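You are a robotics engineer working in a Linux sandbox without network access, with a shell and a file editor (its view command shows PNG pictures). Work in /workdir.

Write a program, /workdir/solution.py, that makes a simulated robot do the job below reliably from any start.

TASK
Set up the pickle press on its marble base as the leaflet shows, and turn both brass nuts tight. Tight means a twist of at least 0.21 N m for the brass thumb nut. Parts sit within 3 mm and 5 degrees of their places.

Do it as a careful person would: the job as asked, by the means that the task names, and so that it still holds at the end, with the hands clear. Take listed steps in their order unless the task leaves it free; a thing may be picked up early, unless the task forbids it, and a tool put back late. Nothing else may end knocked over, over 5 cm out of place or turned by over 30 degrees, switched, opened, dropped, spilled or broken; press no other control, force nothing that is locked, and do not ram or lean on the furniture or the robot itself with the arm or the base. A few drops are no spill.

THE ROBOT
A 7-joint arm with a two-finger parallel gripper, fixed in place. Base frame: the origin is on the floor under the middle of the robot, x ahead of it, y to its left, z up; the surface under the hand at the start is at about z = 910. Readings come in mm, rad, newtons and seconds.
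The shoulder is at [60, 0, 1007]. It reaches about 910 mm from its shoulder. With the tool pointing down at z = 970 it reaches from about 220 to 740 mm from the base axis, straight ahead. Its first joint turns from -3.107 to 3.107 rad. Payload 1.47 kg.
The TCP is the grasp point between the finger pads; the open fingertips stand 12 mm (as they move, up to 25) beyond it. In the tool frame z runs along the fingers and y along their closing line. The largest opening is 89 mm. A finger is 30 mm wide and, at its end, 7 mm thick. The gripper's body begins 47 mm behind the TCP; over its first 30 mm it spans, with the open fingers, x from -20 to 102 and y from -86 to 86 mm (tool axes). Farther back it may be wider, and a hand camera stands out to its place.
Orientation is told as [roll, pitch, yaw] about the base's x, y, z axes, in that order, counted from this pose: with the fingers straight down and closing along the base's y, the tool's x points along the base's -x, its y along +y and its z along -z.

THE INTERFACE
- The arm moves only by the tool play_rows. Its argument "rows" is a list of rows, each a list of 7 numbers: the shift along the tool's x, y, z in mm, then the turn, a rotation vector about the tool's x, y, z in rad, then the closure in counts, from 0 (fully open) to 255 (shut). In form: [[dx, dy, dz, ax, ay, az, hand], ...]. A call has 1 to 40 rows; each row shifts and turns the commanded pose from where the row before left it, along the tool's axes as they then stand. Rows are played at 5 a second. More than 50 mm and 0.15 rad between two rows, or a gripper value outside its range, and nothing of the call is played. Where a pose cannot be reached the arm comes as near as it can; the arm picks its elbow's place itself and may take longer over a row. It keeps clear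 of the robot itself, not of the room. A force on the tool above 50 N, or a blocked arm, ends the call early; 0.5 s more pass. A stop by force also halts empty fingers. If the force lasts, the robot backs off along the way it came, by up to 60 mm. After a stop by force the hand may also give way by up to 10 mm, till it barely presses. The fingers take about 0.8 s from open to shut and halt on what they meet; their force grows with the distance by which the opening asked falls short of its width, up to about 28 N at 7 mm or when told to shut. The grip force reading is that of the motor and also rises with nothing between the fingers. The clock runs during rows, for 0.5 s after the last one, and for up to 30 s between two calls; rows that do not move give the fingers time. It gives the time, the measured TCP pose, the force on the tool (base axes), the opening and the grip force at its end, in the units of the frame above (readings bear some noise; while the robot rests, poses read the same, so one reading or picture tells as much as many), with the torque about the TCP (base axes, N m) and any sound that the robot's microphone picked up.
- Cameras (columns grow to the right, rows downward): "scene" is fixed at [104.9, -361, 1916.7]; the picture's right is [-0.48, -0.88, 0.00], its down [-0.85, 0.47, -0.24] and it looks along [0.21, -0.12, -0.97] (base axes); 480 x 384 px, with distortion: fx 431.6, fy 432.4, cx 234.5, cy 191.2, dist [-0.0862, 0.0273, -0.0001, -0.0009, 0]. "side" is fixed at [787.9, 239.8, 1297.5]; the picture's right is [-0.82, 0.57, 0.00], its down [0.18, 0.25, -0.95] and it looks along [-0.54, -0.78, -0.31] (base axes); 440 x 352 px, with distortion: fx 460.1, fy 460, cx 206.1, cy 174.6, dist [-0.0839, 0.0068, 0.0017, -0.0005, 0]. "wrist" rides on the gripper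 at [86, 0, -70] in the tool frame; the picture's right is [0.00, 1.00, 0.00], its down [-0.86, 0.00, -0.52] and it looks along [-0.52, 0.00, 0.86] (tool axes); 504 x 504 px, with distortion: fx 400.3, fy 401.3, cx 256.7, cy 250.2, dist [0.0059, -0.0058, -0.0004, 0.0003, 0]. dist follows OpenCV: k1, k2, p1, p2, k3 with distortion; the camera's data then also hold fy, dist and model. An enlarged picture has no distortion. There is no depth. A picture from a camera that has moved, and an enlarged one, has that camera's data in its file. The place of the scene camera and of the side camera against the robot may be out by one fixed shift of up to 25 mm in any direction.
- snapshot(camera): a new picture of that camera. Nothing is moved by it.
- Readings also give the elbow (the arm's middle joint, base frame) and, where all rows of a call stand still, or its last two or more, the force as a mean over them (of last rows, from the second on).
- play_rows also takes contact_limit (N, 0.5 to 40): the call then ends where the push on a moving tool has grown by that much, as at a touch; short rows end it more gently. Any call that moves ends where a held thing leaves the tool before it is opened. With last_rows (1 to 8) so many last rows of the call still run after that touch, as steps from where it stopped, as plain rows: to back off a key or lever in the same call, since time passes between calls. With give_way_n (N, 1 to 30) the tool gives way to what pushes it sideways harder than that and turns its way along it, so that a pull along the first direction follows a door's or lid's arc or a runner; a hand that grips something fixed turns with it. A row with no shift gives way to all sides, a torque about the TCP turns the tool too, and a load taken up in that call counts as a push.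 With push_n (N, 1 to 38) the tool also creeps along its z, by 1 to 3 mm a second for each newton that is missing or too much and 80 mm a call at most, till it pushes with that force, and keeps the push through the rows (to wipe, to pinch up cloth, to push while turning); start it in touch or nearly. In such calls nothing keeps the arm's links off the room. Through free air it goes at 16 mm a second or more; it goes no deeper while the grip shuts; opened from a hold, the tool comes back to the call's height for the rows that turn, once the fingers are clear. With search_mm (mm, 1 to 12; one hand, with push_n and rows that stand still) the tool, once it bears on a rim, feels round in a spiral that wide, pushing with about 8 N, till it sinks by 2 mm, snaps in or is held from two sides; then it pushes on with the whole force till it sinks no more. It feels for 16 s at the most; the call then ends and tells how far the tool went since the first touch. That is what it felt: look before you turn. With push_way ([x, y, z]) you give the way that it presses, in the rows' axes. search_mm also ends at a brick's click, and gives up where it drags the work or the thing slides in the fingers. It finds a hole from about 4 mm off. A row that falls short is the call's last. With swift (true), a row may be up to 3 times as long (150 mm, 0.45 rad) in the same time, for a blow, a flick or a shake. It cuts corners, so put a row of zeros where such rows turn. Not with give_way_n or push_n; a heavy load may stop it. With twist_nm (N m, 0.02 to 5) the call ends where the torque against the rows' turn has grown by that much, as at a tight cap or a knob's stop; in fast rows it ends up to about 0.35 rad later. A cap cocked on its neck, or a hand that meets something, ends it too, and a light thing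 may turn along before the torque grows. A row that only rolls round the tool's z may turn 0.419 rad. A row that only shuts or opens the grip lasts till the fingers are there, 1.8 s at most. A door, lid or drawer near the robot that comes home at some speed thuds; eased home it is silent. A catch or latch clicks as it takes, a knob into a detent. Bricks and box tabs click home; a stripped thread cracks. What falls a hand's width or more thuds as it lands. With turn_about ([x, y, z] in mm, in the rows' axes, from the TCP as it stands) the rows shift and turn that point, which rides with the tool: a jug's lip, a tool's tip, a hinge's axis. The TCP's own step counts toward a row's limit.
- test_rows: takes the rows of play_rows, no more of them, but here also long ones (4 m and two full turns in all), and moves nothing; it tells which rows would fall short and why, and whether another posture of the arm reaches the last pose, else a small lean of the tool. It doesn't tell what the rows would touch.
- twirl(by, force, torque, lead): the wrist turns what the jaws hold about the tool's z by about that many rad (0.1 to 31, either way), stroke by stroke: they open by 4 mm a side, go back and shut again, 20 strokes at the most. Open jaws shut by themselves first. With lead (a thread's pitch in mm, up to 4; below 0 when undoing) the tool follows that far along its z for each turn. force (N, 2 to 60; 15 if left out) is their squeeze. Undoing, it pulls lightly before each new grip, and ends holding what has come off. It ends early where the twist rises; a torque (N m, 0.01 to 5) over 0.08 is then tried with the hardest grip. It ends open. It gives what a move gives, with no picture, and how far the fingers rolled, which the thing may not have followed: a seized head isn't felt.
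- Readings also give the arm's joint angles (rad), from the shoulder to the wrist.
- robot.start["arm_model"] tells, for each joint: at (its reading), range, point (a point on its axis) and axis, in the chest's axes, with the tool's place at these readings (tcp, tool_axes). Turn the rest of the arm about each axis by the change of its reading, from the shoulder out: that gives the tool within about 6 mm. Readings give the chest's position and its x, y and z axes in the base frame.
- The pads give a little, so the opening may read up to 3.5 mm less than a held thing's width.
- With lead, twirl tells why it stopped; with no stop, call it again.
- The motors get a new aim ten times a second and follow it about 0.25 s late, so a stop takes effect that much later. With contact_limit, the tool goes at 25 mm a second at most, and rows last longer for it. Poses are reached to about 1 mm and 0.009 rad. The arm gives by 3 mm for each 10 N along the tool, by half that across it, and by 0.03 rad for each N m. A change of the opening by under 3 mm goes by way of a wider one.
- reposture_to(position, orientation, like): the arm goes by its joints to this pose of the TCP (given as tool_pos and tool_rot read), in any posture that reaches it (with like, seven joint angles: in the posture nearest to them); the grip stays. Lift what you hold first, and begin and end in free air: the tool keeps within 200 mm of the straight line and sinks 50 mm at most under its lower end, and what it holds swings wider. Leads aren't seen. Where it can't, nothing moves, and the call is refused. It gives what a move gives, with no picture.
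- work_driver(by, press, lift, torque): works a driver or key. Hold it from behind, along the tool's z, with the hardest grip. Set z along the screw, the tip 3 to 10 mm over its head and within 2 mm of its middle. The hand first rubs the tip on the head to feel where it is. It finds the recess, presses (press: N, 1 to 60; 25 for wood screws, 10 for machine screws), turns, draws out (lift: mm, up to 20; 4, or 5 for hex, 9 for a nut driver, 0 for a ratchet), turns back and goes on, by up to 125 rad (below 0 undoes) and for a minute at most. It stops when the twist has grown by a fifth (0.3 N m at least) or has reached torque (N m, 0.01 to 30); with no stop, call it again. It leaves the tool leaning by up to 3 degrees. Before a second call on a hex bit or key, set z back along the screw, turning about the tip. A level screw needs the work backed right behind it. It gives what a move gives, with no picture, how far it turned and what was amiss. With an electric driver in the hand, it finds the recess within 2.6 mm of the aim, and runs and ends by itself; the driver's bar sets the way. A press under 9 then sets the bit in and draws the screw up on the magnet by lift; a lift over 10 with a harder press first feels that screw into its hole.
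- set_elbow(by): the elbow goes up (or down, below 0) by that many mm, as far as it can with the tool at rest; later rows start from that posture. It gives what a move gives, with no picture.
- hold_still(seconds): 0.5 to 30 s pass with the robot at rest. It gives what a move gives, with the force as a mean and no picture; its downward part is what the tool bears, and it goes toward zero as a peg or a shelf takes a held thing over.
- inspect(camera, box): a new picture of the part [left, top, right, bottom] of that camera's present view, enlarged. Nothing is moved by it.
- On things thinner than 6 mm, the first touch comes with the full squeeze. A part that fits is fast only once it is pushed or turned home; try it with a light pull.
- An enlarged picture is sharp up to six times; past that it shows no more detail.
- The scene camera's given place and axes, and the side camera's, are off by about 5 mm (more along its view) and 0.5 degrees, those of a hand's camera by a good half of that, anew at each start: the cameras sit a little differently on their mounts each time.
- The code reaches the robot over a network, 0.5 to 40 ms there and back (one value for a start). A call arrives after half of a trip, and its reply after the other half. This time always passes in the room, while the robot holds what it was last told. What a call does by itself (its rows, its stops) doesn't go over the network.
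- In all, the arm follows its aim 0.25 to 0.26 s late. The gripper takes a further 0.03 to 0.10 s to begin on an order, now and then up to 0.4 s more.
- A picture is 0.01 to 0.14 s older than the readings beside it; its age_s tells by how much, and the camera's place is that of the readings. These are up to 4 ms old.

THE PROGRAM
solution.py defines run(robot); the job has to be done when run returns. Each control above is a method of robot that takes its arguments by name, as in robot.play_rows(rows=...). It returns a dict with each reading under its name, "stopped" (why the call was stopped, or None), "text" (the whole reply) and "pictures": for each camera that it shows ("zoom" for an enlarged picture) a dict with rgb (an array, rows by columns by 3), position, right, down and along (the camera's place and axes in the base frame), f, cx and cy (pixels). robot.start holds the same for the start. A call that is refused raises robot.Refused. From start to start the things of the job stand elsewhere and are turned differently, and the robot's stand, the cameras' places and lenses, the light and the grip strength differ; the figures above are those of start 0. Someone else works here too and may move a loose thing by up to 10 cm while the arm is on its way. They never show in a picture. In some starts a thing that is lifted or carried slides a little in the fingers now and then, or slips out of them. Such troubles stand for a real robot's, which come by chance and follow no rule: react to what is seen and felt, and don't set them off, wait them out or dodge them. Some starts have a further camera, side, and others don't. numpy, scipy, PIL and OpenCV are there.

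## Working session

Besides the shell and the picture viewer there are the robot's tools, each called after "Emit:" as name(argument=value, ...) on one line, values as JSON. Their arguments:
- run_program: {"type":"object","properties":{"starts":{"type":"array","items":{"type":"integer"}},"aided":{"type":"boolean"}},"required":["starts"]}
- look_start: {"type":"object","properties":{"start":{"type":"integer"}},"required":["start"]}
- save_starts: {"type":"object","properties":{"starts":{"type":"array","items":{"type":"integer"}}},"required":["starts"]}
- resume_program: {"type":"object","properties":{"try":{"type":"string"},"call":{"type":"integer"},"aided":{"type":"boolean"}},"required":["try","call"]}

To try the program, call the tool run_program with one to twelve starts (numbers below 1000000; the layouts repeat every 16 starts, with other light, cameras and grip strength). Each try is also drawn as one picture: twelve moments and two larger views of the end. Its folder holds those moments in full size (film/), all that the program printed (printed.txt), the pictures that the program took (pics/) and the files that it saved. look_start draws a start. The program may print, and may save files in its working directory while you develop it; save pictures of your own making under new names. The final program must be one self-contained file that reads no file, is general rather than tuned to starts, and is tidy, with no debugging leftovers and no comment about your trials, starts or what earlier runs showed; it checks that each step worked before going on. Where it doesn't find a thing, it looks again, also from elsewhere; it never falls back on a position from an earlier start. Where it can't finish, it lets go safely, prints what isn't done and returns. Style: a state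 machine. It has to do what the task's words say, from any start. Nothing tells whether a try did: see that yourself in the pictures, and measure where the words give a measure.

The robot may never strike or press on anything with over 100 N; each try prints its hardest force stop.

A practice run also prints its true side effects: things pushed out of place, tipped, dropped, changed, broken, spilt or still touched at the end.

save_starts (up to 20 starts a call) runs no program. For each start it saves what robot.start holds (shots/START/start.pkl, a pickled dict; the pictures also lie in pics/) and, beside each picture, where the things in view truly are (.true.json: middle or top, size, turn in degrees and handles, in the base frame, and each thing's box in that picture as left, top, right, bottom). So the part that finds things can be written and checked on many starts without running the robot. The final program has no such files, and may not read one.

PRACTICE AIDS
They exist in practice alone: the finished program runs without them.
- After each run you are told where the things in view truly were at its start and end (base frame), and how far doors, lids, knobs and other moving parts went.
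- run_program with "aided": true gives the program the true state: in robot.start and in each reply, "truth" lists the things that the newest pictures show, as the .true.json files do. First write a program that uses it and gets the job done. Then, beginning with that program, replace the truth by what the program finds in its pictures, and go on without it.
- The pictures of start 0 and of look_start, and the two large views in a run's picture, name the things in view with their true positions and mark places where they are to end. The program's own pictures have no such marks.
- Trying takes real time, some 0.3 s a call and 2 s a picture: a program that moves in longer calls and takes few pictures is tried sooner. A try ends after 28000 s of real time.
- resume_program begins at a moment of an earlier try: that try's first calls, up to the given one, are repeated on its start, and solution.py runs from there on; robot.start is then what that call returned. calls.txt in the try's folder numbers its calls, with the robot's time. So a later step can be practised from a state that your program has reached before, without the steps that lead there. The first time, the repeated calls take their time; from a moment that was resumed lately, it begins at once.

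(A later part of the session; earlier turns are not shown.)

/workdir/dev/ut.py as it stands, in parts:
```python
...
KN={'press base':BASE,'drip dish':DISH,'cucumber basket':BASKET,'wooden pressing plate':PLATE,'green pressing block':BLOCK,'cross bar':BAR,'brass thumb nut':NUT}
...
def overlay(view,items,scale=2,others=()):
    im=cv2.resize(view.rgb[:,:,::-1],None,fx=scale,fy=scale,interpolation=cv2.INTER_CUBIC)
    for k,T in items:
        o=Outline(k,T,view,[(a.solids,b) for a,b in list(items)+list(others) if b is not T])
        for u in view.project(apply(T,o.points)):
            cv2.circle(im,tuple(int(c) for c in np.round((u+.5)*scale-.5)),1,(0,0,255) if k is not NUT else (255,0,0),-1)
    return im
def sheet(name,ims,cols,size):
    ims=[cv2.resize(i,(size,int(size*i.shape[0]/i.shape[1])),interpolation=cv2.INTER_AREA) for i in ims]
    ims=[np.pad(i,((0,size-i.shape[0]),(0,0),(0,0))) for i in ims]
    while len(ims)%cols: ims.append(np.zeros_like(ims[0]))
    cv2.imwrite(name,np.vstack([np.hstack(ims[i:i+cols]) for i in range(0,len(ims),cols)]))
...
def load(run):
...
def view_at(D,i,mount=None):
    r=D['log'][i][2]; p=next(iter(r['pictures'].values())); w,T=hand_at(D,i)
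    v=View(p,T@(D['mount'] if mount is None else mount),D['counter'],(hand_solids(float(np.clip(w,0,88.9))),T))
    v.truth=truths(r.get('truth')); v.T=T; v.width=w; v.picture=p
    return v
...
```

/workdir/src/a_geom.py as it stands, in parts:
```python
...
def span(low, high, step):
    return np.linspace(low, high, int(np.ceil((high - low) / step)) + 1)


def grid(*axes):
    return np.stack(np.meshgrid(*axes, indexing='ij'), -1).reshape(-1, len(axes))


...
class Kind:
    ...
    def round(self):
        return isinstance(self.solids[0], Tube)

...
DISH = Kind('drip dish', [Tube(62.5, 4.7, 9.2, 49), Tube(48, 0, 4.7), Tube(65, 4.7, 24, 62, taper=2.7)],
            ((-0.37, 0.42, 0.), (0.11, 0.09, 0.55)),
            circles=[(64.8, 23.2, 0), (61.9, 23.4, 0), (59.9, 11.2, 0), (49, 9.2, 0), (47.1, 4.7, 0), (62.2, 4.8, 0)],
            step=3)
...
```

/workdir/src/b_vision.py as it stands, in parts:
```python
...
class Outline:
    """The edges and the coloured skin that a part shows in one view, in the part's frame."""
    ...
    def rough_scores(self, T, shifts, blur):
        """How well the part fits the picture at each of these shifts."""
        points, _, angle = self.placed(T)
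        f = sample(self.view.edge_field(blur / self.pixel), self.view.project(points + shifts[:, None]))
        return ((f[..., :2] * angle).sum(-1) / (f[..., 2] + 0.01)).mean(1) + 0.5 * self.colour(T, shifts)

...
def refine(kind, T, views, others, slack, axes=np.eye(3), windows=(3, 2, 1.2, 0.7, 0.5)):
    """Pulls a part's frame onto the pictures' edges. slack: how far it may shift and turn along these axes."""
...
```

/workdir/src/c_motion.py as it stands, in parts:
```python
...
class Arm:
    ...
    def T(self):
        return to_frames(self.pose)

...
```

Emit:
run_program(starts=[22,19,27,17], aided=true)

```text
start 22: the program ran to its end; ended at 699 s after 296 calls; force stops 0; side effects: none; picture: runs/020_start22/film.png
truly, at the start (base frame, mm): press base middle [473.0, 357.0, 985.0], turned 54.0 degrees; drip dish middle [348.0, 605.0, 934.0], turned -40.0 degrees; cucumber basket middle [248.0, 509.0, 955.0], turned -39.0 degrees; wooden pressing plate middle [651.0, 296.0, 940.0], turned -43.0 degrees; green pressing block middle [597.0, 230.0, 942.0], turned -43.0 degrees; cross bar middle [698.0, 141.0, 919.0], turned 46.0 degrees; brass thumb nut middle [641.0, 196.0, 930.0], turned -46.0 degrees; brass thumb nut middle [606.0, 149.0, 930.0], turned 130.0 degrees; dish board middle [336.0, 547.0, 916.0], turned -40.0 degrees
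truly, at the end (base frame, mm): press base middle [473.0, 357.0, 985.0], turned 54.0 degrees; drip dish middle [473.0, 357.0, 946.0], turned -66.0 degrees; cucumber basket middle [474.0, 358.0, 972.0], turned -47.0 degrees; wooden pressing plate middle [474.0, 358.0, 1001.0], turned -50.0 degrees; green pressing block middle [474.0, 358.0, 1014.0], turned -50.0 degrees; cross bar middle [692.0, 133.0, 919.0], turned 47.0 degrees; brass thumb nut middle [641.0, 196.0, 930.0], turned -46.0 degrees; brass thumb nut middle [606.0, 149.0, 930.0], turned 130.0 degrees; blender plug middle [562.0, -53.0, 1060.0], turned -135.0 degrees; bar board middle [632.0, 224.0, 920.0], turned -43.0 degrees; blender cord middle [765.0, 153.0, 925.0]; bowl cupboard drawer middle [484.0, 237.0, 786.0], slid to 0.0 (shut 0.0, open 475.0)
truly, parts that move: bowl cupboard drawer slides from 0 (shut) to 475 (open) mm: 0 at the start, 0 to 0 on the way, 0 at the end; cancel button slides from 0 (shut) to 2 (open) mm: -0 at the start, -0 to -0 on the way, -0 at the end; browning dial turns from 0 (shut) to 250 (open) degrees: 0 at the start, 0 to 0 on the way, 0 at the end; toaster lever slides from 0 (shut) to 48 (open) mm: -0 at the start, -0 to -0 on the way, -0 at the end
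drip dish: it sits 5.5 mm beside and 1.7 mm above its place, tilted by 0.6 degrees
cross bar: it is no longer where it was
cross bar: it is no longer where it was
cross bar: it is no longer where it was
cross bar: it is no longer where it was
cross bar: it is no longer where it was
cross bar: it is no longer where it was
Not done: cross bar, thumb nut, thumb nut

start 19: the program ran to its end; ended at 701 s after 289 calls; force stops 0; side effects: none; picture: runs/020_start19/film.png
truly, at the start (base frame, mm): press base middle [389.0, -502.0, 985.0], turned -135.0 degrees; drip dish middle [594.0, -370.0, 934.0], turned -135.0 degrees; cucumber basket middle [472.0, -330.0, 955.0], turned -135.0 degrees; wooden pressing plate middle [312.0, -672.0, 940.0], turned -135.0 degrees; green pressing block middle [248.0, -616.0, 942.0], turned -135.0 degrees; cross bar middle [196.0, -695.0, 939.0], turned -45.0 degrees; brass thumb nut middle [226.0, -549.0, 930.0], turned -135.0 degrees; brass thumb nut middle [175.0, -584.0, 930.0], turned -1.0 degrees; blender plug middle [-53.0, -562.0, 1060.0], turned 135.0 degrees
truly, at the end (base frame, mm): press base middle [389.0, -502.0, 985.0], turned -135.0 degrees; drip dish middle [388.0, -501.0, 946.0], turned -135.0 degrees; cucumber basket middle [389.0, -501.0, 972.0], turned -135.0 degrees; wooden pressing plate middle [390.0, -502.0, 1001.0], turned -133.0 degrees; green pressing block middle [390.0, -503.0, 1014.0], turned -136.0 degrees; cross bar middle [389.0, -502.0, 1044.0], turned 45.0 degrees; brass thumb nut middle [450.0, -441.0, 1061.0], turned 134.0 degrees; brass thumb nut middle [328.0, -563.0, 1061.0], turned -92.0 degrees; bar board middle [241.0, -650.0, 920.0], turned -135.0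 degrees; pickle press leaflet middle [544.0, -615.0, 1055.0], turned -135.0 degrees; blender plug middle [-53.0, -562.0, 1060.0], turned 135.0 degrees; dish board middle [537.0, -353.0, 916.0], turned -135.0 degrees; blender cord middle [153.0, -765.0, 925.0]; bowl cupboard drawer middle [237.0, -484.0, 786.0], slid to 0.0 (shut 0.0, open 475.0); wine glass middle [410.0, -860.0, 1032.0], turned -135.0 degrees
truly, parts that move: cancel button slides from 0 (shut) to 2 (open) mm: -0 at the start, -0 to -0 on the way, -0 at the end; browning dial turns from 0 (shut) to 250 (open) degrees: 0 at the start, 0 to 0 on the way, 0 at the end; bowl cupboard drawer slides from 0 (shut) to 475 (open) mm: 0 at the start, 0 to 0 on the way, 0 at the end; toaster lever slides from 0 (shut) to 48 (open) mm: -0 at the start, -0 to -0 on the way, -0 at the end; blender speed dial turns from 0 (shut) to 120 (open) degrees: 0 at the start, 0 to 0 on the way, 0 at the end
cucumber basket: it sits 1.6 mm beside and 2.8 mm above its place, tilted by 0.8 degrees
cross bar: it cannot be made out between the fingers
The press is set up and both nuts are tight.

start 27: the program ran to its end; ended at 387 s after 253 calls; force stops 0; side effects: none; picture: runs/020_start27/film.png
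truly, at the start (base frame, mm): press base middle [318.0, -502.0, 985.0], turned -135.0 degrees; drip dish middle [523.0, -371.0, 934.0], turned -135.0 degrees; cucumber basket middle [445.0, -247.0, 955.0], turned -34.0 degrees; wooden pressing plate middle [212.0, -684.0, 940.0], turned -133.0 degrees; green pressing block middle [146.0, -630.0, 942.0], turned -133.0 degrees; cross bar middle [96.0, -711.0, 939.0], turned -43.0 degrees; brass thumb nut middle [122.0, -563.0, 930.0], turned -133.0 degrees; brass thumb nut middle [80.0, -609.0, 930.0], turned -133.0 degrees; dish board middle [467.0, -354.0, 916.0], turned -135.0 degrees
truly, at the end (base frame, mm): press base middle [318.0, -502.0, 985.0], turned -135.0 degrees; drip dish middle [317.0, -502.0, 946.0], turned -135.0 degrees; cucumber basket middle [319.0, -503.0, 972.0], turned -34.0 degrees; wooden pressing plate middle [319.0, -502.0, 1001.0], turned -134.0 degrees; green pressing block middle [319.0, -502.0, 1014.0], turned -133.0 degrees; cross bar middle [123.0, -496.0, 919.0], turned 30.0 degrees; brass thumb nut middle [122.0, -564.0, 930.0], turned -133.0 degrees; brass thumb nut middle [80.0, -609.0, 930.0], turned -133.0 degrees; bar board middle [139.0, -665.0, 920.0], turned -133.0 degrees; blender plug middle [-123.0, -562.0, 1060.0], turned 135.0 degrees; bowl cupboard drawer middle [166.0, -484.0, 786.0], slid to 0.0 (shut 0.0, open 475.0); blender cord middle [82.0, -765.0, 925.0]; pickle press leaflet middle [473.0, -615.0, 1055.0], turned -135.0 degrees; dish board middle [467.0, -354.0, 916.0], turned -135.0 degrees; wine glass middle [339.0, -860.0, 1032.0], turned -135.0 degrees
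truly, parts that move: cancel button slides from 0 (shut) to 2 (open) mm: -0 at the start, -0 to -0 on the way, -0 at the end; browning dial turns from 0 (shut) to 250 (open) degrees: 0 at the start, 0 to 0 on the way, 0 at the end; bowl cupboard drawer slides from 0 (shut) to 475 (open) mm: 0 at the start, 0 to 0 on the way, 0 at the end; toaster lever slides from 0 (shut) to 48 (open) mm: -0 at the start, -0 to -0 on the way, -0 at the end; blender speed dial turns from 0 (shut) to 120 (open) degrees: 0 at the start, 0 to 0 on the way, 0 at the end
pressing plate: it slipped out of the fingers
cross bar: the fingers met something on their way down
cross bar: the fingers met something on their way down
cross bar: the fingers met something on their way down
cross bar: the fingers met something on their way down
cross bar: the fingers met something on their way down
cross bar: the fingers met something on their way down
cross bar: the fingers met something on their way down
cross bar: the fingers met something on their way down
Not done: cross bar, thumb nut, thumb nut

start 17: the program ran to its end; ended at 601 s after 227 calls; force stops 0; side effects: none; picture: runs/020_start17/film.png
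truly, at the start (base frame, mm): press base middle [389.0, -502.0, 985.0], turned -135.0 degrees; drip dish middle [594.0, -370.0, 934.0], turned -135.0 degrees; cucumber basket middle [469.0, -289.0, 955.0], turned -162.0 degrees; wooden pressing plate middle [287.0, -677.0, 940.0], turned -134.0 degrees; green pressing block middle [190.0, -645.0, 942.0], turned -142.0 degrees; cross bar middle [172.0, -702.0, 939.0], turned -44.0 degrees; brass thumb nut middle [209.0, -584.0, 930.0], turned -62.0 degrees; brass thumb nut middle [156.0, -600.0, 930.0], turned -134.0 degrees; blender plug middle [-53.0, -562.0, 1060.0], turned 135.0 degrees; bar board middle [215.0, -657.0, 920.0], turned -134.0 degrees; bowl cupboard drawer middle [237.0, -484.0, 786.0], slid to 0.0 (shut 0.0, open 475.0); pickle press leaflet middle [544.0, -615.0, 1055.0], turned -135.0 degrees; blender cord middle [153.0, -765.0, 925.0]; dish board middle [537.0, -353.0, 916.0], turned -135.0 degrees
truly, at the end (base frame, mm): press base middle [389.0, -502.0, 985.0], turned -135.0 degrees; drip dish middle [390.0, -502.0, 946.0], turned -136.0 degrees; cucumber basket middle [389.0, -502.0, 972.0], turned -165.0 degrees; wooden pressing plate middle [389.0, -502.0, 1001.0], turned -134.0 degrees; green pressing block middle [389.0, -502.0, 1014.0], turned -127.0 degrees; cross bar middle [389.0, -503.0, 1044.0], turned 45.0 degrees; brass thumb nut middle [450.0, -441.0, 1061.0], turned -153.0 degrees; brass thumb nut middle [328.0, -563.0, 1061.0], turned 128.0 degrees; pickle press leaflet middle [544.0, -615.0, 1055.0], turned -135.0 degrees; bar board middle [215.0, -657.0, 920.0], turned -134.0 degrees; blender plug middle [-53.0, -562.0, 1060.0], turned 135.0 degrees; dish board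 middle [537.0, -353.0, 916.0], turned -135.0 degrees; blender cord middle [153.0, -765.0, 925.0]; bowl cupboard drawer middle [237.0, -484.0, 786.0], slid to 0.0 (shut 0.0, open 475.0); wine glass middle [410.0, -860.0, 1032.0], turned -135.0 degrees
truly, parts that move: bowl cupboard drawer slides from 0 (shut) to 475 (open) mm: 0 at the start, 0 to 0 on the way, 0 at the end; cancel button slides from 0 (shut) to 2 (open) mm: -0 at the start, -0 to -0 on the way, -0 at the end; browning dial turns from 0 (shut) to 250 (open) degrees: 0 at the start, 0 to 0 on the way, 0 at the end; toaster lever slides from 0 (shut) to 48 (open) mm: -0 at the start, -0 to -0 on the way, -0 at the end; blender speed dial turns from 0 (shut) to 120 (open) degrees: 0 at the start, 0 to 0 on the way, 0 at the end
The press is set up and both nuts are tight.
```

```bash
cd /workdir; cat > dev/tr.sh <<'EOF'
#!/bin/bash
# tr.sh RUN FROM TO : trace between call numbers
awk -v a=$2 -v b=$3 '$1>=a && $1<=b' /workdir/runs/$1/trace.txt | sed -e 's/  */ /g' -e "s/{'contact_limit': \([0-9.]*\)}/L\1/" -e 's/: the force on the tool changed.*//' -e 's/ T \[[^]]*\]//' | grep -v "== measure_in\|== check_press" | cut -c1-${4:-170}
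EOF
chmod +x dev/tr.sh; grep -h "mount" runs/020_*/trace.txt | cut -c1-220; grep -n "TROUBLE\|== drag" runs/020_*/trace.txt | cut -c1-140 | head -40
```

```text
 32  35.2 mount [ 88.96   0.2  -75.22] planes [(array([-0.676,  0.67 ,  0.307]), -435), (array([0.703, 0.711, 0.   ]), -454)] cpu 73.5
 32  35.0 mount [ 82.84   1.39 -72.26] planes [(array([-0.673,  0.668,  0.319]), -419), (array([0.703, 0.711, 0.   ]), -455)] cpu 75.8
 32  34.6 mount [ 85.19   0.39 -69.54] planes [(array([-0.716, -0.634,  0.292]), -446), (array([-0.707,  0.707,  0.   ]), -451)] cpu 67.2
 32  34.7 mount [ 89.51  -0.41 -68.41] planes [(array([-0.667,  0.686,  0.292]), -406), (array([ 0.69 ,  0.724, -0.   ]), -513)] cpu 71.9
runs/020_start19/trace.txt:145:100 154.6 !! TROUBLE it sits 1.6 mm beside and 2.8 mm above its place, tilted by 0.8 degrees
runs/020_start19/trace.txt:289:199 310.6 !! TROUBLE it cannot be made out between the fingers
runs/020_start19/trace.txt:291:199 310.6 !! TROUBLE it cannot be made out between the fingers
runs/020_start22/trace.txt:102: 70 116.6 !! TROUBLE it sits 5.5 mm beside and 1.7 mm above its place, tilted by 0.6 degrees
runs/020_start22/trace.txt:262:177 274.7 == drag cross bar
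runs/020_start22/trace.txt:275:189 303.1 !! TROUBLE it is no longer where it was
runs/020_start22/trace.txt:287:198 326.9 == drag cross bar
runs/020_start22/trace.txt:300:210 376.3 !! TROUBLE it is no longer where it was
runs/020_start22/trace.txt:312:219 398.6 == drag cross bar
runs/020_start22/trace.txt:325:231 451.8 !! TROUBLE it is no longer where it was
runs/020_start22/trace.txt:337:240 475.4 == drag cross bar
runs/020_start22/trace.txt:350:252 528.8 !! TROUBLE it is no longer where it was
runs/020_start22/trace.txt:362:261 551.9 == drag cross bar
runs/020_start22/trace.txt:375:273 605.2 !! TROUBLE it is no longer where it was
runs/020_start22/trace.txt:387:282 628.7 == drag cross bar
runs/020_start22/trace.txt:400:294 682.1 !! TROUBLE it is no longer where it was
runs/020_start27/trace.txt:128: 90 150.0 !! TROUBLE it slipped out of the fingers
runs/020_start27/trace.txt:245:174 289.3 !! TROUBLE the fingers met something on their way down
runs/020_start27/trace.txt:260:185 302.4 !! TROUBLE the fingers met something on their way down
runs/020_start27/trace.txt:275:196 315.3 !! TROUBLE the fingers met something on their way down
runs/020_start27/trace.txt:290:207 328.4 !! TROUBLE the fingers met something on their way down
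runs/020_start27/trace.txt:305:218 342.1 !! TROUBLE the fingers met something on their way down
runs/020_start27/trace.txt:320:229 355.9 !! TROUBLE the fingers met something on their way down
runs/020_start27/trace.txt:335:240 369.1 !! TROUBLE the fingers met something on their way down
runs/020_start27/trace.txt:350:251 382.9 !! TROUBLE the fingers met something on their way down
```

```bash
cd /workdir && dev/tr.sh 020_start22 33 76; echo; dev/tr.sh 020_start22 177 198
```

```text
 33 66.4 play_ 2 [384.4, 353.1, 1182.7] [ 0 0 67] F [-0.09, 0.05, -0.02] w 14.4 
 34 69.7 play_ 13 [284.3, 605.0, 1027.9] [ 0 0 90] F [0.3, 0.2, -0.5] w 14.4 
 35 70.5 repos [284.4, 604.9, 1027.9] [ 0 0 90] F [-0.4, -0.5, 0.4] w 14.4 
 36 70.5 search e0.85 c0.83 drip dish [347.6 605. 933.9] yaw -0.0 tilt 0.2 ERR [-0.4 0. -0.1] (yaw -40 tilt 0)
 36 70.5 == take drip dish
 37 72.5 play_ 2 [285.7, 605.1, 1020.1] [ 0 0 90] F [-0.4, 0.0, 0.4] w 14.4 
 38 73.3 repos [285.1, 605.3, 1020.5] [ 0 0 90] F [0.0, -0.9, 0.8] w 14.4 
 39 77.1 play_ 16 L3.0 [285.3, 603.9, 957.5] [ 0 0 90] F [0.0, -0.6, 0.1] w 14.4 
 40 77.1 search e0.82 c0.55 drip dish [347.5 604.8 934.4] yaw -0.0 tilt 0.3 ERR [-0.5 -0.2 0.4] (yaw -40 tilt 0)
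 41 79.4 play_ 3 [285.0, 604.1, 957.7] [ 0 0 90] F [0.05, 0.04, 0.14] w 6.1 
 42 81.0 play_ 5 [285.4, 604.5, 969.1] [ 0 0 90] F [-0.3, 1.2, -1.9] w 6.1 
 42 81.0 == carry drip dish
 43 85.7 play_ 18 [415.9, 381.6, 1035.5] [ 0 0 69] F [-0.2, -0.8, -2.1] w 6.1 
 44 86.5 repos [416.1, 379.4, 1036.0] [ 0 0 69] F [-0.2, -1.0, -1.6] w 6.1 
 44 86.5 == set_down drip dish
 45 86.5 search e0.82 c0.77 drip dish [ 474.4 357.9 1012.3] yaw -21.4 tilt 0.8 ERR [ 0.4 -0.1 0.3] (yaw -61 tilt 1)
 45 86.5 in hand [ -1.3 -62. 35.8] [-0.009 -0.01 -1. ]
 46 86.5 refine e0.73 c0.97 marble base [473.9 356.8 984.9] yaw 53.6 tilt 0.0 ERR [ 0.9 -0.2 -0.1] (yaw 54 tilt 0)
 47 89.2 play_ 5 L3.0 [415.0, 378.6, 1018.9] [ 0 -1 69] F [-0.1, -0.3, -1.3] w 6.1 
 48 91.9 play_ 11 L3.0 [415.8, 378.4, 976.0] [ 0 -1 69] F [0.0, 0.6, -1.2] w 6.1 
 49 92.7 repos [414.5, 378.4, 976.4] [ 0 -1 69] F [-0.3, 0.2, -1.8] w 6.1 
 50 94.5 play_ 6 L3.0 [415.3, 377.8, 969.8] [ 0 -1 69] F [0.7, 0.3, -0.6] w 6.1 stopped in row 6
 51 94.5 search e0.63 c0.94 drip dish [475.7 361.4 943.1] yaw -21.4 tilt 1.1 ERR [ 1.7 5.4 -2.9] (yaw -61 tilt 0)
 51 94.5 search e0.57 c0.97 drip dish [473.3 354.6 952.1] yaw -21.1 tilt 30.0 ERR [-0.7 -1.4 6.1] (yaw -61 tilt 0)
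 51 94.5 in hand [ -6.5 -62.1 39.2] [-0.005 0.012 -1. ]
 52 97.2 play_ 3 L3.0 [415.1, 377.9, 980.9] [-1 -1 69] F [-0.1, -0.7, -1.6] w 6.1 
 53 98.1 play_ 2 L3.0 [413.7, 374.0, 980.1] [ 1 0 69] F [-0.7, 0.4, -0.7] w 6.1 
 54 98.9 repos [413.7, 373.0, 981.0] [ 1 0 69] F [-0.3, 0.8, -1.5] w 6.1 
 55 100.8 play_ 6 L3.0 [413.7, 373.5, 973.4] [ 0 0 69] F [0.7, -0.6, -0.7] w 6.1 stopped in row 6
 56 100.8 search e0.82 c0.79 drip dish [472. 352.5 949.4] yaw -21.5 tilt 0.5 ERR [ 0. 0.5 -0.6] (yaw -61 tilt 1)
 56 100.8 in hand [ -1.6 -62.2 35.6] [-0.01 0.007 -1. ]
 57 102.2 play_ 1 L3.0 [413.9, 372.8, 977.5] [ 1 0 69] F [-0.2, 0.0, -1.2] w 6.1 
 58 103.2 play_ 2 L3.0 [415.7, 377.3, 976.4] [ 0 0 69] F [-0.7, 0.1, -2.0] w 6.1 
 59 104.0 repos [415.6, 378.3, 976.9] [ 0 0 69] F [-0.9, -0.2, -1.0] w 6.1 
 60 105.7 play_ 6 L3.0 [415.2, 377.9, 970.1] [ 0 0 69] F [0.6, -0.3, -0.7] w 6.1 stopped in row 6
 61 105.7 search e0.63 c0.94 drip dish [475.3 361.4 943. ] yaw -21.4 tilt 1.1 ERR [ 2.3 5.4 -3. ] (yaw -61 tilt 0)
 61 105.7 search e0.56 c1.00 drip dish [476.9 364.3 943.7] yaw -21.6 tilt 29.9 ERR [ 3.9 8.3 -2.3] (yaw -61 tilt 0)
 61 105.7 in hand [ -6.3 -62.4 38.8] [-0.01 0.024 -1. ]
 62 108.3 play_ 3 L3.0 [415.8, 377.7, 980.1] [ 0 0 69] F [-0.3, -0.2, -1.4] w 6.1 
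 63 109.2 play_ 2 L3.0 [413.5, 372.9, 980.6] [ 1 -1 69] F [-0.7, -0.5, -1.8] w 6.1 
 64 110.0 repos [413.7, 374.1, 981.1] [ 1 -1 69] F [-0.5, -0.4, -0.8] w 6.1 
 65 111.8 play_ 6 L3.0 [412.8, 374.2, 975.1] [ 1 -1 69] F [0.5, 1.5, -1.7] w 6.1 stopped in row 6
 66 111.8 search e0.71 c0.90 drip dish [472.7 357.4 946.5] yaw -21.4 tilt 0.9 ERR [ 1.7 4.4 -3.5] (yaw -61 tilt 1)
 66 111.8 search e0.63 c0.96 drip dish [474.3 361.6 944.7] yaw -21.6 tilt 6.0 ERR [ 3.3 8.6 -5.3] (yaw -61 tilt 1)
 66 111.8 in hand [ -5.9 -62.8 39.3] [-0.001 0.033 -0.999]
 66 111.8 == let_go drip dish
 67 114.4 play_ 2 [413.2, 373.5, 974.6] [ 1 -1 69] F [0.14, 0.07, -0.34] w 15.8 
 68 116.6 play_ 8 [414.0, 373.5, 1035.8] [ 1 -1 69] F [-0.1, -0.8, -0.2] w 15.8 
 68 116.6 == check_placed drip dish
 69 116.6 search e0.68 c0.83 drip dish [469.6 352.9 947.6] yaw -21.4 tilt 0.6 ERR [-0.4 -1.1 -0.4] (yaw -60 tilt 3)
 70 116.6 refine e0.80 c0.76 marble base [473.8 357. 984.8] yaw 53.6 tilt 0.0 ERR [ 0.8 0. -0.2] (yaw 54 tilt 0)
 70 116.6 !! TROUBLE it sits 5.5 mm beside and 1.7 mm above its place, tilted by 0.6 degrees
 70 116.6 == recover drip dish
 71 119.6 play_ 2 [414.0, 373.5, 1035.6] [ 1 -1 69] F [-0.14, -0.07, -0.22] w 14.8 
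 72 121.7 play_ 8 [414.5, 372.0, 1095.3] [ 1 -1 69] F [0.2, -0.4, -0.4] w 14.8 
 72 121.7 == locate drip dish
 73 123.3 play_ 2 [414.5, 372.0, 1095.3] [ 1 -1 69] F [-0.05, 0.17, 0.25] w 88.8 
 74 125.1 play_ 6 [451.9, 285.5, 1118.4] [ 0 0 76] F [0.3, 0.6, 0.2] w 88.8 
 75 125.9 repos [453.1, 285.8, 1117.0] [ 0 0 76] F [0.3, 0.3, 0.1] w 88.8 

177 274.7 refine e0.71 c0.67 marble base [473.5 356.8 984.8] yaw 53.5 tilt 0.0 ERR [ 0.5 -0.2 -0.2] (yaw 54 tilt 0)
177 274.7 == approach cross bar
177 274.7 == drag cross bar
178 278.1 play_ 2 [473.2, 357.1, 1085.3] [ 0 -1 98] F [-0.14, -0.1, 0.03] w 0.0 
179 284.8 play_ 30 [629.6, 110.9, 991.9] [ 0 -11 -45] F [0.6, 0.4, -0.5] w 0.0 
180 285.5 repos [629.5, 109.9, 993.0] [ 0 -11 -45] F [-0.7, 0.4, -0.1] w 0.0 
181 285.5 search e0.75 c0.94 cross bar [698.1 141.1 919.2] yaw 45.6 tilt 1.0 ERR [0.1 0.1 0.2] (yaw 46 tilt 0)
182 287.4 play_ 4 [635.4, 104.9, 957.0] [ 0 -11 -45] F [0.6, 1.2, 1.0] w 0.0 
183 288.2 repos [635.3, 104.8, 957.0] [ 0 -11 -45] F [-0.1, 0.9, 0.3] w 0.0 
184 290.4 play_ 9 L7 [636.0, 104.8, 952.1] [ 0 -11 -45] F [-0.2, 0.0, 0.9] w 0.0 stopped in row 9
185 297.4 play_ 32 L18 [524.3, -9.5, 951.8] [ 0 -11 -45] F [-0.2, 0.3, 0.0] w 0.0 
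186 300.3 play_ 12 L18 [480.7, 31.9, 952.4] [ 0 -11 -45] F [-0.3, -0.4, -0.7] w 0.0 
187 303.1 play_ 11 [476.7, 35.2, 1051.2] [ 0 -11 -45] F [0.2, -0.5, -0.2] w 0.0 
188 303.1 search e0.34 c0.37 cross bar [566.7 49.4 917.8] yaw 45.9 tilt 0.7 ERR [-128.3 -87.6 -1.2] (yaw 46 tilt 0)
189 303.1 find e0.00 c0.00 cross bar [0. 0. 9.] yaw 0.0 tilt 0.0 ERR [-695. -137. -910.] (yaw 46 tilt 0)
189 303.1 !! TROUBLE it is no longer where it was
189 303.1 == recover cross bar
190 317.3 play_ 2 [476.7, 35.1, 1050.9] [ 0 -11 -44] F [0.19, 0.21, -0.11] w 48.2 
191 319.4 play_ 8 [474.0, 39.9, 1110.6] [ 0 -11 -44] F [0.0, 0.2, -0.1] w 48.2 
191 319.4 == locate cross bar
192 320.8 play_ 2 [474.1, 39.9, 1110.6] [ 0 -11 -44] F [-0.11, 0.06, -0.05] w 88.6 
193 322.6 play_ 6 [514.3, 95.8, 1117.4] [ 0 0 -45] F [0.0, 0.2, -0.6] w 88.6 
194 323.4 repos [515.6, 96.1, 1116.6] [ 0 0 -45] F [0.3, 0.2, 0.0] w 88.6 
196 326.1 play_ 10 [581.6, 114.4, 1116.2] [ 0 0 -104] F [0.6, 0.2, -0.8] w 88.6 
197 326.9 repos [581.4, 114.3, 1116.3] [ 0 0 -104] F [-1.5, 0.6, 0.3] w 88.6 
198 326.9 find e0.84 c0.87 cross bar [694.5 137.7 920.6] yaw 46.1 tilt 0.7 ERR [-0.5 0.7 1.6] (yaw 46 tilt 0)
198 326.9 == approach cross bar
198 326.9 == drag cross bar
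```

```bash
cd /workdir && dev/tr.sh 020_start27 84 101; echo; dev/tr.sh 020_start27 144 186
```

```text
 84 140.5 play_ 2 [213.0, -676.3, 997.6] [ 0 -8 -90] F [0.5, -0.1, 0.4] w 37.9 
 85 141.2 repos [212.6, -677.3, 997.7] [ 0 -8 -90] F [0.3, 0.0, -0.7] w 37.9 
 86 143.9 play_ 10 L3.0 [212.2, -681.9, 961.1] [ 0 -8 -90] F [-0.2, -0.4, 0.2] w 37.9 
 87 143.9 search e0.91 c0.74 pressing plate [ 211.7 -683.7 939.7] yaw 0.0 tilt 0.0 ERR [-0.3 0.3 -0.3] (yaw -133 tilt 0)
 88 146.3 play_ 3 [212.2, -682.0, 961.6] [ 0 -8 -90] F [0.25, -0.03, 0.34] w 19.8 
 89 147.8 play_ 5 [212.0, -682.2, 971.8] [ 0 -8 -90] F [1.1, -0.8, 0.0] w 19.8 
 89 147.8 == carry pressing plate
 90 150.0 play_ 17 [255.5, -653.3, 1040.8] [ 0 -8 -90] F [0.8, 0.3, -0.1] w 0.0 stopped in row 7: the held thing left the tool; the commanded pose is 
 90 150.0 !! TROUBLE it slipped out of the fingers
 90 150.0 == recover pressing plate
 91 152.0 hold_ {'seconds': 1.5} [251.7, -654.6, 1040.3] [ 0 -8 -90] F [-0.13, -0.15, -0.17] w 0.0 
 92 153.3 play_ 2 [251.6, -654.6, 1040.3] [ 0 -8 -90] F [0.15, -0.15, -0.09] w 37.9 
 93 155.6 play_ 9 [243.2, -620.6, 1099.1] [ 0 -8 -90] F [0.0, -0.8, -0.1] w 37.9 
 93 155.6 == locate pressing plate
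 94 157.2 play_ 2 [243.1, -620.7, 1098.9] [ 0 -8 -90] F [0.09, 0.0, 0.15] w 88.8 
 95 159.0 play_ 6 [263.4, -561.9, 1116.2] [ 0 0 -109] F [-1.0, -1.4, -0.2] w 88.8 
 96 159.7 repos [266.7, -559.4, 1116.4] [ 0 0 -108] F [0.7, 0.2, -0.5] w 88.8 
 98 162.4 play_ 10 [282.2, -537.2, 1138.6] [ 0 0 -168] F [0.2, 0.1, 1.3] w 88.8 
 99 163.1 repos [280.9, -537.9, 1138.1] [ 0 0 -168] F [0.1, -0.4, 0.2] w 88.8 
100 163.1 find e0.90 c0.89 pressing plate [ 211.5 -681.9 939.7] yaw 0.0 tilt 0.3 ERR [ 0.5 0.1 -0.3] (yaw -134 tilt 0)
100 163.1 == approach pressing plate
101 182.1 play_ 2 [281.4, -537.8, 1138.6] [ 0 0 -168] F [-0.27, -0.09, 0.0] w 37.9 

144 244.5 play_ 8 [319.9, -500.9, 1085.6] [ 0 1 -180] F [0.3, 1.1, 0.6] w 51.5 
144 244.5 == check_placed pressing block
145 244.5 search e0.88 c0.83 pressing block [ 318.9 -501.7 1013.3] yaw 0.1 tilt 0.9 ERR [-0.1 0.3 -0.7] (yaw -133 tilt 0)
146 244.5 refine e0.83 c0.74 marble base [ 318.3 -502.1 984.7] yaw 45.2 tilt 0.0 ERR [ 0.3 -0.1 -0.3] (yaw -135 tilt 0)
146 244.5 == approach cross bar
147 247.1 play_ 2 [320.0, -500.8, 1085.4] [ 0 1 -180] F [-0.21, 0.14, 0.04] w 47.7 
148 254.1 play_ 32 [100.3, -692.0, 1002.6] [-15 0 -43] F [0.5, 0.1, 0.0] w 47.7 
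149 254.8 repos [99.2, -691.3, 1004.2] [-15 0 -43] F [0.2, -0.5, 0.6] w 47.7 
150 254.8 search e0.85 c0.96 cross bar [ 96.5 -710.2 938.9] yaw 137.1 tilt 0.4 ERR [ 0.5 0.8 -0.1] (yaw -43 tilt 0)
150 254.8 == take cross bar
151 256.3 play_ 2 [96.7, -693.4, 996.4] [-14 0 -43] F [-0.5, -0.5, -0.3] w 47.7 
152 257.1 repos [96.9, -692.3, 996.8] [-14 0 -43] F [0.4, -0.2, 0.9] w 47.7 
153 259.6 play_ 10 L3.0 [89.9, -699.9, 960.4] [-14 0 -43] F [0.5, 0.3, -0.7] w 47.7 
154 259.6 search e0.90 c0.91 cross bar [ 96.5 -709.8 939.9] yaw 137.1 tilt 1.6 ERR [0.5 1.2 0.9] (yaw -43 tilt 0)
155 261.6 play_ 3 [90.0, -699.8, 960.5] [-14 0 -43] F [0.29, 0.14, 0.28] w 34.5 
156 263.1 play_ 5 [90.6, -698.3, 972.7] [-14 0 -43] F [-0.3, 0.2, -1.1] w 33.9 
156 263.1 == carry cross bar
157 266.6 play_ 14 [110.7, -500.5, 974.8] [-7 0 30] F [0.1, 0.7, -1.1] w 33.9 
158 267.3 repos [111.7, -500.3, 977.0] [-7 0 30] F [0.0, 0.1, -1.1] w 33.9 
158 267.3 == put_aside cross bar
159 268.8 play_ 5 L3.0 [112.0, -500.2, 961.4] [-7 0 30] F [-0.1, -0.2, -1.2] w 33.9 
160 269.5 repos [112.1, -500.2, 961.3] [-7 0 30] F [-0.2, 0.9, -1.0] w 33.9 
161 272.4 play_ 15 L3.0 [111.8, -500.5, 943.2] [-7 0 30] F [-0.3, -0.2, -0.2] w 33.9 stopped in row 12
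162 273.5 play_ 6 L3.0 [111.8, -500.2, 943.0] [-7 0 30] F [-0.9, -0.5, -1.3] w 33.9 stopped in row 3
162 273.5 == let_go cross bar
163 274.6 play_ 2 [111.7, -500.2, 943.0] [-7 0 30] F [0.29, 0.09, 0.48] w 41.8 
164 276.7 play_ 8 [110.1, -497.2, 1001.4] [-7 0 30] F [0.4, -0.2, -0.6] w 41.8 
165 276.7 search e0.96 c0.49 cross bar [ 123.1 -496.3 919. ] yaw -150.0 tilt 0.6 ERR [ 0.1 -0.3 0. ] (yaw 30 tilt 0)
165 276.7 == approach cross bar
166 280.1 play_ 2 [110.0, -497.3, 1001.3] [-7 0 30] F [-0.04, 0.1, 0.37] w 48.1 
167 281.9 play_ 6 [112.9, -503.2, 980.1] [ 1 0 30] F [0.6, 0.8, -0.7] w 48.1 
168 282.7 repos [112.6, -503.0, 981.0] [ 0 0 30] F [0.3, 0.2, 0.0] w 48.1 
169 282.7 search e0.95 c0.40 cross bar [ 123.1 -496.1 918.6] yaw -150.0 tilt 0.3 ERR [ 0.1 -0.1 -0.4] (yaw 30 tilt 0)
169 282.7 == take cross bar
170 284.2 play_ 2 [111.8, -502.7, 972.2] [ 1 0 30] F [-0.1, 0.0, 0.4] w 48.1 
171 284.9 repos [113.1, -502.2, 973.4] [ 1 0 30] F [0.3, -0.1, -0.7] w 48.1 
172 287.4 play_ 10 L3.0 [113.6, -503.0, 945.2] [ 0 0 30] F [0.3, 2.3, 0.8] w 48.1 stopped in row 10
173 288.3 play_ 3 L3.0 [113.4, -503.0, 945.2] [ 0 0 30] F [-0.1, 0.2, -0.1] w 48.1 stopped in row 2
174 289.3 play_ 3 L3.0 [112.7, -502.4, 945.3] [ 0 0 30] F [0.6, 1.2, 0.9] w 48.1 stopped in row 2
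174 289.3 !! TROUBLE the fingers met something on their way down
174 289.3 == recover cross bar
175 290.2 play_ 2 [112.8, -502.6, 945.3] [ 0 0 30] F [-0.16, 0.43, 0.52] w 48.1 
176 292.3 play_ 8 [112.2, -504.5, 1004.6] [ 0 0 30] F [0.7, 0.3, 0.3] w 48.1 
176 292.3 == approach cross bar
177 294.1 play_ 2 [112.2, -504.4, 1004.4] [ 1 0 30] F [-0.09, 0.12, -0.01] w 48.1 
178 295.1 play_ 2 [113.6, -503.1, 981.2] [ 1 0 30] F [-0.4, -1.0, 0.4] w 48.1 
179 295.8 repos [112.8, -502.0, 980.3] [ 1 0 30] F [0.8, 0.3, -0.8] w 48.1 
180 295.8 search e0.95 c0.40 cross bar [ 123.3 -495.2 917.9] yaw -150.0 tilt 0.1 ERR [ 0.3 0.8 -1.1] (yaw 30 tilt 0)
180 295.8 == take cross bar
181 297.3 play_ 2 [113.3, -500.0, 973.2] [ 1 0 30] F [0.1, 0.4, -0.2] w 48.1 
182 298.0 repos [112.8, -500.9, 973.0] [ 1 0 30] F [-0.4, 0.5, 1.0] w 48.1 
183 300.4 play_ 10 L3.0 [112.6, -502.0, 945.3] [ 0 0 30] F [0.6, 1.9, 0.9] w 48.1 stopped in row 9
184 301.4 play_ 3 L3.0 [112.7, -500.7, 945.1] [ 0 0 30] F [-0.3, -0.1, 1.1] w 48.1 stopped in row 3
185 302.4 play_ 3 L3.0 [112.7, -500.9, 945.2] [ 0 0 30] F [0.1, 0.4, 0.9] w 48.1 stopped in row 2
185 302.4 !! TROUBLE the fingers met something on their way down
185 302.4 == recover cross bar
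186 303.3 play_ 2 [113.1, -500.0, 945.2] [ 0 0 30] F [-0.22, 0.19, 0.39] w 48.1 
```

```bash
cd /workdir && dev/tr.sh 020_start19 76 100 | grep -v "play_\|repos"; echo; dev/tr.sh 020_start19 186 222; cat > dev/show.py <<'EOF'
# show.py RUN i j k: pictures with the last logged fits (red) drawn in
exec(open('/workdir/dev/ut.py').read())
D=load(sys.argv[1]); ims=[]
for a in sys.argv[2:]:
    i=int(a.rstrip('r')); v=view_at(D,i); fs=[f for f in D['fits'] if f[0]==i][:1]
    ims.append(overlay(v,[] if a[-1]=='r' else [(next(k for k in KN.values() if k.name==f[2]),f[3]) for f in fs],scale=1))
sheet('/workdir/o.png',ims,min(len(ims),3 if len(ims)>4 else 2),500 if len(ims)<=4 else 380)
EOF
python dev/show.py 020_start22 45 51 51r 56
```

```text
 78 128.4 search e0.88 c0.78 cucumber basket [ 471.6 -329.7 956.6] yaw 3.9 tilt 0.9 ERR [-0.4 0.3 1.6] (yaw -135 tilt 0)
 80 132.6 == carry cucumber basket
 82 137.1 == set_down cucumber basket
 83 137.1 search e0.91 c0.83 cucumber basket [ 388.3 -501.1 1004.6] yaw 0.1 tilt 1.1 ERR [ 0.3 -0.1 1.6] (yaw -139 tilt 1)
 83 137.1 in hand [-0.4 42.5 73. ] [-0.001 0.018 -1. ]
 84 137.1 refine e0.76 c0.87 marble base [ 388.8 -502.6 984.9] yaw 44.9 tilt 0.0 ERR [-0.2 -0.6 -0.1] (yaw -135 tilt 0)
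 90 144.2 search e0.89 c0.84 cucumber basket [ 389.3 -501.7 974.1] yaw 0.1 tilt 0.1 ERR [0.3 0.3 1.1] (yaw -139 tilt 1)
 90 144.2 in hand [-0.4 42.6 73. ] [-0.001 0.019 -1. ]
 96 150.4 search e0.90 c0.85 cucumber basket [ 389.4 -501. 974. ] yaw 0.1 tilt 0.2 ERR [ 0.4 -0. 1. ] (yaw -139 tilt 1)
 96 150.4 in hand [-0.4 42.6 72.9] [-0.001 0.018 -1. ]
 96 150.4 == let_go cucumber basket
 98 154.6 == check_placed cucumber basket
 99 154.6 search e0.86 c0.76 cucumber basket [ 389.1 -500.8 974.7] yaw 0.2 tilt 0.8 ERR [0.1 0.2 2.7] (yaw -139 tilt 0)
100 154.6 refine e0.82 c0.73 marble base [ 388.8 -502.3 984.8] yaw 44.9 tilt 0.0 ERR [-0.2 -0.3 -0.2] (yaw -135 tilt 0)
100 154.6 !! TROUBLE it sits 1.6 mm beside and 2.8 mm above its place, tilted by 0.8 degrees
100 154.6 == recover cucumber basket

186 286.6 refine e0.88 c0.80 marble base [ 388.9 -501.9 984.8] yaw 45.0 tilt 0.0 ERR [-0.1 0.1 -0.2] (yaw -135 tilt 0)
186 286.6 == approach cross bar
187 289.6 play_ 2 [386.6, -499.6, 1087.4] [ 0 7 165] F [0.14, 0.04, -0.04] w 48.2 
188 296.3 play_ 30 [181.6, -679.6, 1001.9] [ -1 -8 -45] F [0.0, -0.5, -0.2] w 48.2 
189 297.1 repos [181.9, -679.4, 1002.2] [ -1 -8 -45] F [-1.0, 0.0, -0.6] w 48.2 
190 297.1 search e0.95 c0.94 cross bar [ 196.4 -695. 939.5] yaw 135.0 tilt 0.7 ERR [0.4 0. 0.5] (yaw -45 tilt 0)
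190 297.1 == take cross bar
191 298.6 play_ 2 [183.3, -680.7, 993.8] [ -1 -8 -45] F [-0.2, 1.0, 0.2] w 48.2 
192 299.4 repos [183.1, -680.7, 993.8] [ -1 -8 -45] F [-0.9, 0.6, 0.8] w 48.2 
193 301.9 play_ 10 L3.0 [185.6, -683.3, 957.6] [ -1 -8 -45] F [1.3, -0.5, 0.0] w 48.2 
194 301.9 search e0.94 c0.91 cross bar [ 196.5 -694.9 939.1] yaw 135.0 tilt 0.6 ERR [0.5 0.1 0.1] (yaw -45 tilt 0)
195 303.9 play_ 3 [185.5, -683.5, 957.5] [ -1 -8 -45] F [0.22, -0.01, 0.13] w 32.2 
196 305.5 play_ 5 [186.1, -684.2, 970.2] [ -1 -8 -45] F [0.4, 0.2, -0.4] w 32.2 
196 305.5 == carry cross bar
197 309.8 play_ 18 [372.0, -503.2, 1109.3] [ 0 -8 45] F [0.2, 0.5, -0.7] w 32.2 
198 310.6 repos [373.9, -503.7, 1107.2] [ 0 -8 45] F [0.4, 1.2, -0.4] w 32.2 
198 310.6 == set_down cross bar
199 310.6 search e0.94 c0.14 cross bar [ 385.2 -492.2 1089. ] yaw -135.3 tilt 0.3 ERR [0.2 0.8 0. ] (yaw 45 tilt 1)
199 310.6 search e0.93 c0.15 cross bar [ 385.3 -492.1 1088.8] yaw -135.3 tilt 0.5 ERR [ 0.3 0.9 -0.2] (yaw 45 tilt 1)
199 310.6 !! TROUBLE it cannot be made out between the fingers
199 310.6 in hand [-10.6 -0. 29.5] [-0.139 -0. -0.99 ]
199 310.6 !! TROUBLE it cannot be made out between the fingers
199 310.6 == recover cross bar
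200 314.4 play_ 2 L3.0 [373.6, -503.7, 1112.3] [ 0 -8 45] F [0.0, 0.2, -0.9] w 32.2 
200 314.4 == carry cross bar
201 317.5 play_ 12 [247.5, -432.1, 976.5] [ 0 -8 30] F [-0.4, 0.1, -0.9] w 32.2 
202 318.2 repos [247.8, -432.1, 977.0] [ 0 -8 30] F [-0.2, 0.1, -0.5] w 32.2 
202 318.2 == put_aside cross bar
203 319.6 play_ 4 L3.0 [248.0, -432.8, 962.7] [ 0 -8 30] F [-0.3, 0.0, -0.8] w 32.2 
204 320.3 repos [248.1, -432.6, 962.7] [ 0 -8 30] F [0.1, 0.7, -1.0] w 32.2 
205 324.0 play_ 15 L3.0 [247.6, -433.3, 937.8] [ 0 -8 30] F [0.5, 0.0, 0.8] w 32.2 stopped in row 15
205 324.0 == let_go cross bar
206 325.1 play_ 2 [247.6, -433.3, 937.8] [ 0 -8 30] F [-0.17, 0.19, -0.11] w 42.5 
207 327.2 play_ 8 [244.3, -435.1, 998.0] [ 0 -8 30] F [-0.7, 0.1, -0.7] w 42.5 
208 327.2 search e0.95 c0.23 cross bar [ 261.6 -425.4 919.4] yaw -150.3 tilt 0.1 ERR [0.6 0.6 0.4] (yaw 30 tilt 0)
208 327.2 == approach cross bar
209 329.7 play_ 2 [244.1, -435.2, 997.9] [ 0 -8 30] F [0.01, -0.2, 0.1] w 48.3 
210 331.1 play_ 4 [250.5, -431.2, 982.6] [ 0 0 30] F [0.2, -0.2, 0.1] w 48.3 
211 331.9 repos [251.4, -431.7, 981.4] [ 0 0 30] F [-0.4, -0.2, 0.6] w 48.3 
212 331.9 search e0.95 c0.33 cross bar [ 261.7 -425.3 919.4] yaw -150.3 tilt 0.1 ERR [0.7 0.7 0.4] (yaw 30 tilt 0)
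212 331.9 == take cross bar
213 333.4 play_ 2 [251.3, -431.5, 973.6] [ 0 0 30] F [-0.4, 0.2, 0.6] w 48.3 
214 334.1 repos [251.4, -431.5, 973.6] [ 0 0 30] F [-0.3, 1.2, 0.0] w 48.3 
215 336.7 play_ 10 L3.0 [251.0, -431.3, 935.9] [ 0 0 30] F [0.2, 0.2, -0.1] w 48.3 
216 336.7 search e0.93 c0.37 cross bar [ 261.5 -425.5 919.1] yaw -150.3 tilt 0.2 ERR [0.5 0.5 0.1] (yaw 30 tilt 0)
217 338.6 play_ 3 [251.4, -430.9, 936.2] [ 0 0 30] F [-0.16, -0.15, 0.18] w 32.0 
218 340.2 play_ 5 [251.5, -431.5, 948.6] [ 0 0 30] F [0.4, -0.9, -0.4] w 32.0 
218 340.2 == carry cross bar
219 343.4 play_ 13 [380.6, -510.7, 1106.7] [ 0 0 45] F [0.4, 0.7, -1.8] w 32.0 
220 344.2 repos [380.6, -510.4, 1105.5] [ 0 0 45] F [-1.2, -0.1, -0.8] w 32.0 
220 344.2 == set_down cross bar
221 344.2 search e0.91 c0.27 cross bar [ 388.8 -501.9 1088.3] yaw -135.2 tilt 0.2 ERR [0.8 1.1 0.3] (yaw 45 tilt 0)
221 344.2 in hand [-11.8 0.2 26.1] [ 0.001 0. -1. ]
222 344.2 refine e0.77 c0.65 marble base [ 389. -501.8 984.8] yaw 44.9 tilt 0.0 ERR [-0. 0.2 -0.2] (yaw -135 tilt 0)
```

View /workdir/o.png

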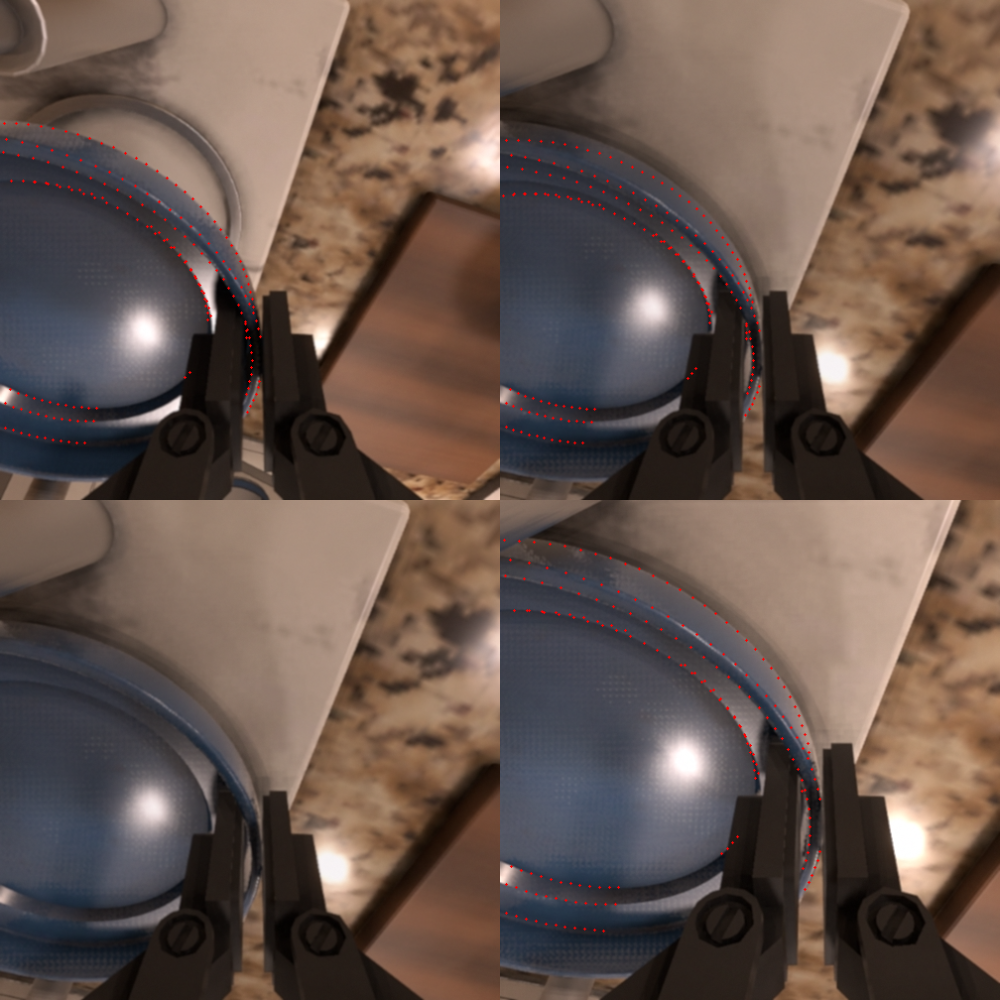

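```bash
cd /workdir && cat > dev/t15.py <<'EOF'
exec(open('/workdir/dev/ut.py').read())
D=load('020_start22')
for i in (51,61,66,69):
    v=view_at(D,i); T=next(T for k,T,t in v.truth if k is DISH); oth=[(a.solids,b) for a,b,_ in v.truth if b is not T]; ax=v.T[:3,:3]
    for w in ((3,2,1.2,.7,.5),(2,1.4,1,.7,.5),(1.5,1,.7,.5)):
        f=refine(DISH,T,[v],oth,[4,.7,4,.02,.02,.01],ax,w); print(i,w,round(f.edges,2),f.T[:3,3]-T[:3,3])
    o=Outline(DISH,T,v,oth,2); sh=grid(span(-7,7,2.25),[0.],span(-5,19,2.25))@ax.T; s=o.rough_scores(T,sh,1.35)
    print([(np.round(sh[j]@ax,1),round(float(s[j]),2)) for j in np.argsort(-s)[:6]])
EOF
python dev/t15.py; python dev/show.py 020_start19 199r 208r 99 83
```

```text
51 (3, 2, 1.2, 0.7, 0.5) 0.83 [-0.25  0.34  0.7 ]
51 (2, 1.4, 1, 0.7, 0.5) 0.83 [-0.2   0.26  0.74]
51 (1.5, 1, 0.7, 0.5) 0.82 [-0.16  0.26  0.71]
[(array([-7. , -0. ,  5.9]), 1.07), (array([-5. , -0. ,  3.7]), 1.06), (array([-7. ,  0. ,  3.7]), 1.05), (array([-7. , -0. ,  8.1]), 1.04), (array([-5. , -0. ,  1.5]), 1.03), (array([-1. , -0. , -0.6]), 1.03)]
61 (3, 2, 1.2, 0.7, 0.5) 0.84 [0.33 0.5  0.63]
61 (2, 1.4, 1, 0.7, 0.5) 0.83 [0.34 0.52 0.61]
61 (1.5, 1, 0.7, 0.5) 0.82 [0.35 0.43 0.67]
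[(array([-7. , -0. ,  3.7]), 1.09), (array([-5. , -0. ,  1.5]), 1.06), (array([-7. , -0. ,  5.9]), 1.05), (array([-3. , -0. ,  1.5]), 1.04), (array([-5. , -0. ,  3.7]), 1.03), (array([-1. , -0. , -0.6]), 1.02)]
66 (3, 2, 1.2, 0.7, 0.5) 0.85 [-0.47  0.34  0.55]
66 (2, 1.4, 1, 0.7, 0.5) 0.85 [-0.42  0.39  0.44]
66 (1.5, 1, 0.7, 0.5) 0.83 [-0.35  0.09  0.67]
[(array([-7. , -0. ,  5.9]), 1.04), (array([-7. ,  0. ,  3.7]), 1.04), (array([-5. ,  0. ,  3.7]), 1.02), (array([-5. ,  0. ,  1.5]), 1.01), (array([-7. , -0. ,  8.1]), 1.0), (array([-3. , -0. , -0.6]), 0.99)]
69 (3, 2, 1.2, 0.7, 0.5) 0.81 [ 0.26 -0.3   0.2 ]
69 (2, 1.4, 1, 0.7, 0.5) 0.81 [ 0.26 -0.3   0.2 ]
69 (1.5, 1, 0.7, 0.5) 0.8 [ 0.22 -0.32  0.22]
[(array([-5. ,  0. ,  8.1]), 1.21), (array([-3. , -0. ,  3.7]), 1.2), (array([-3. ,  0. ,  5.9]), 1.2), (array([-3. , -0. ,  1.5]), 1.19), (array([-5. ,  0. , 10.3]), 1.18), (array([-5. , -0. ,  5.9]), 1.18)]
```

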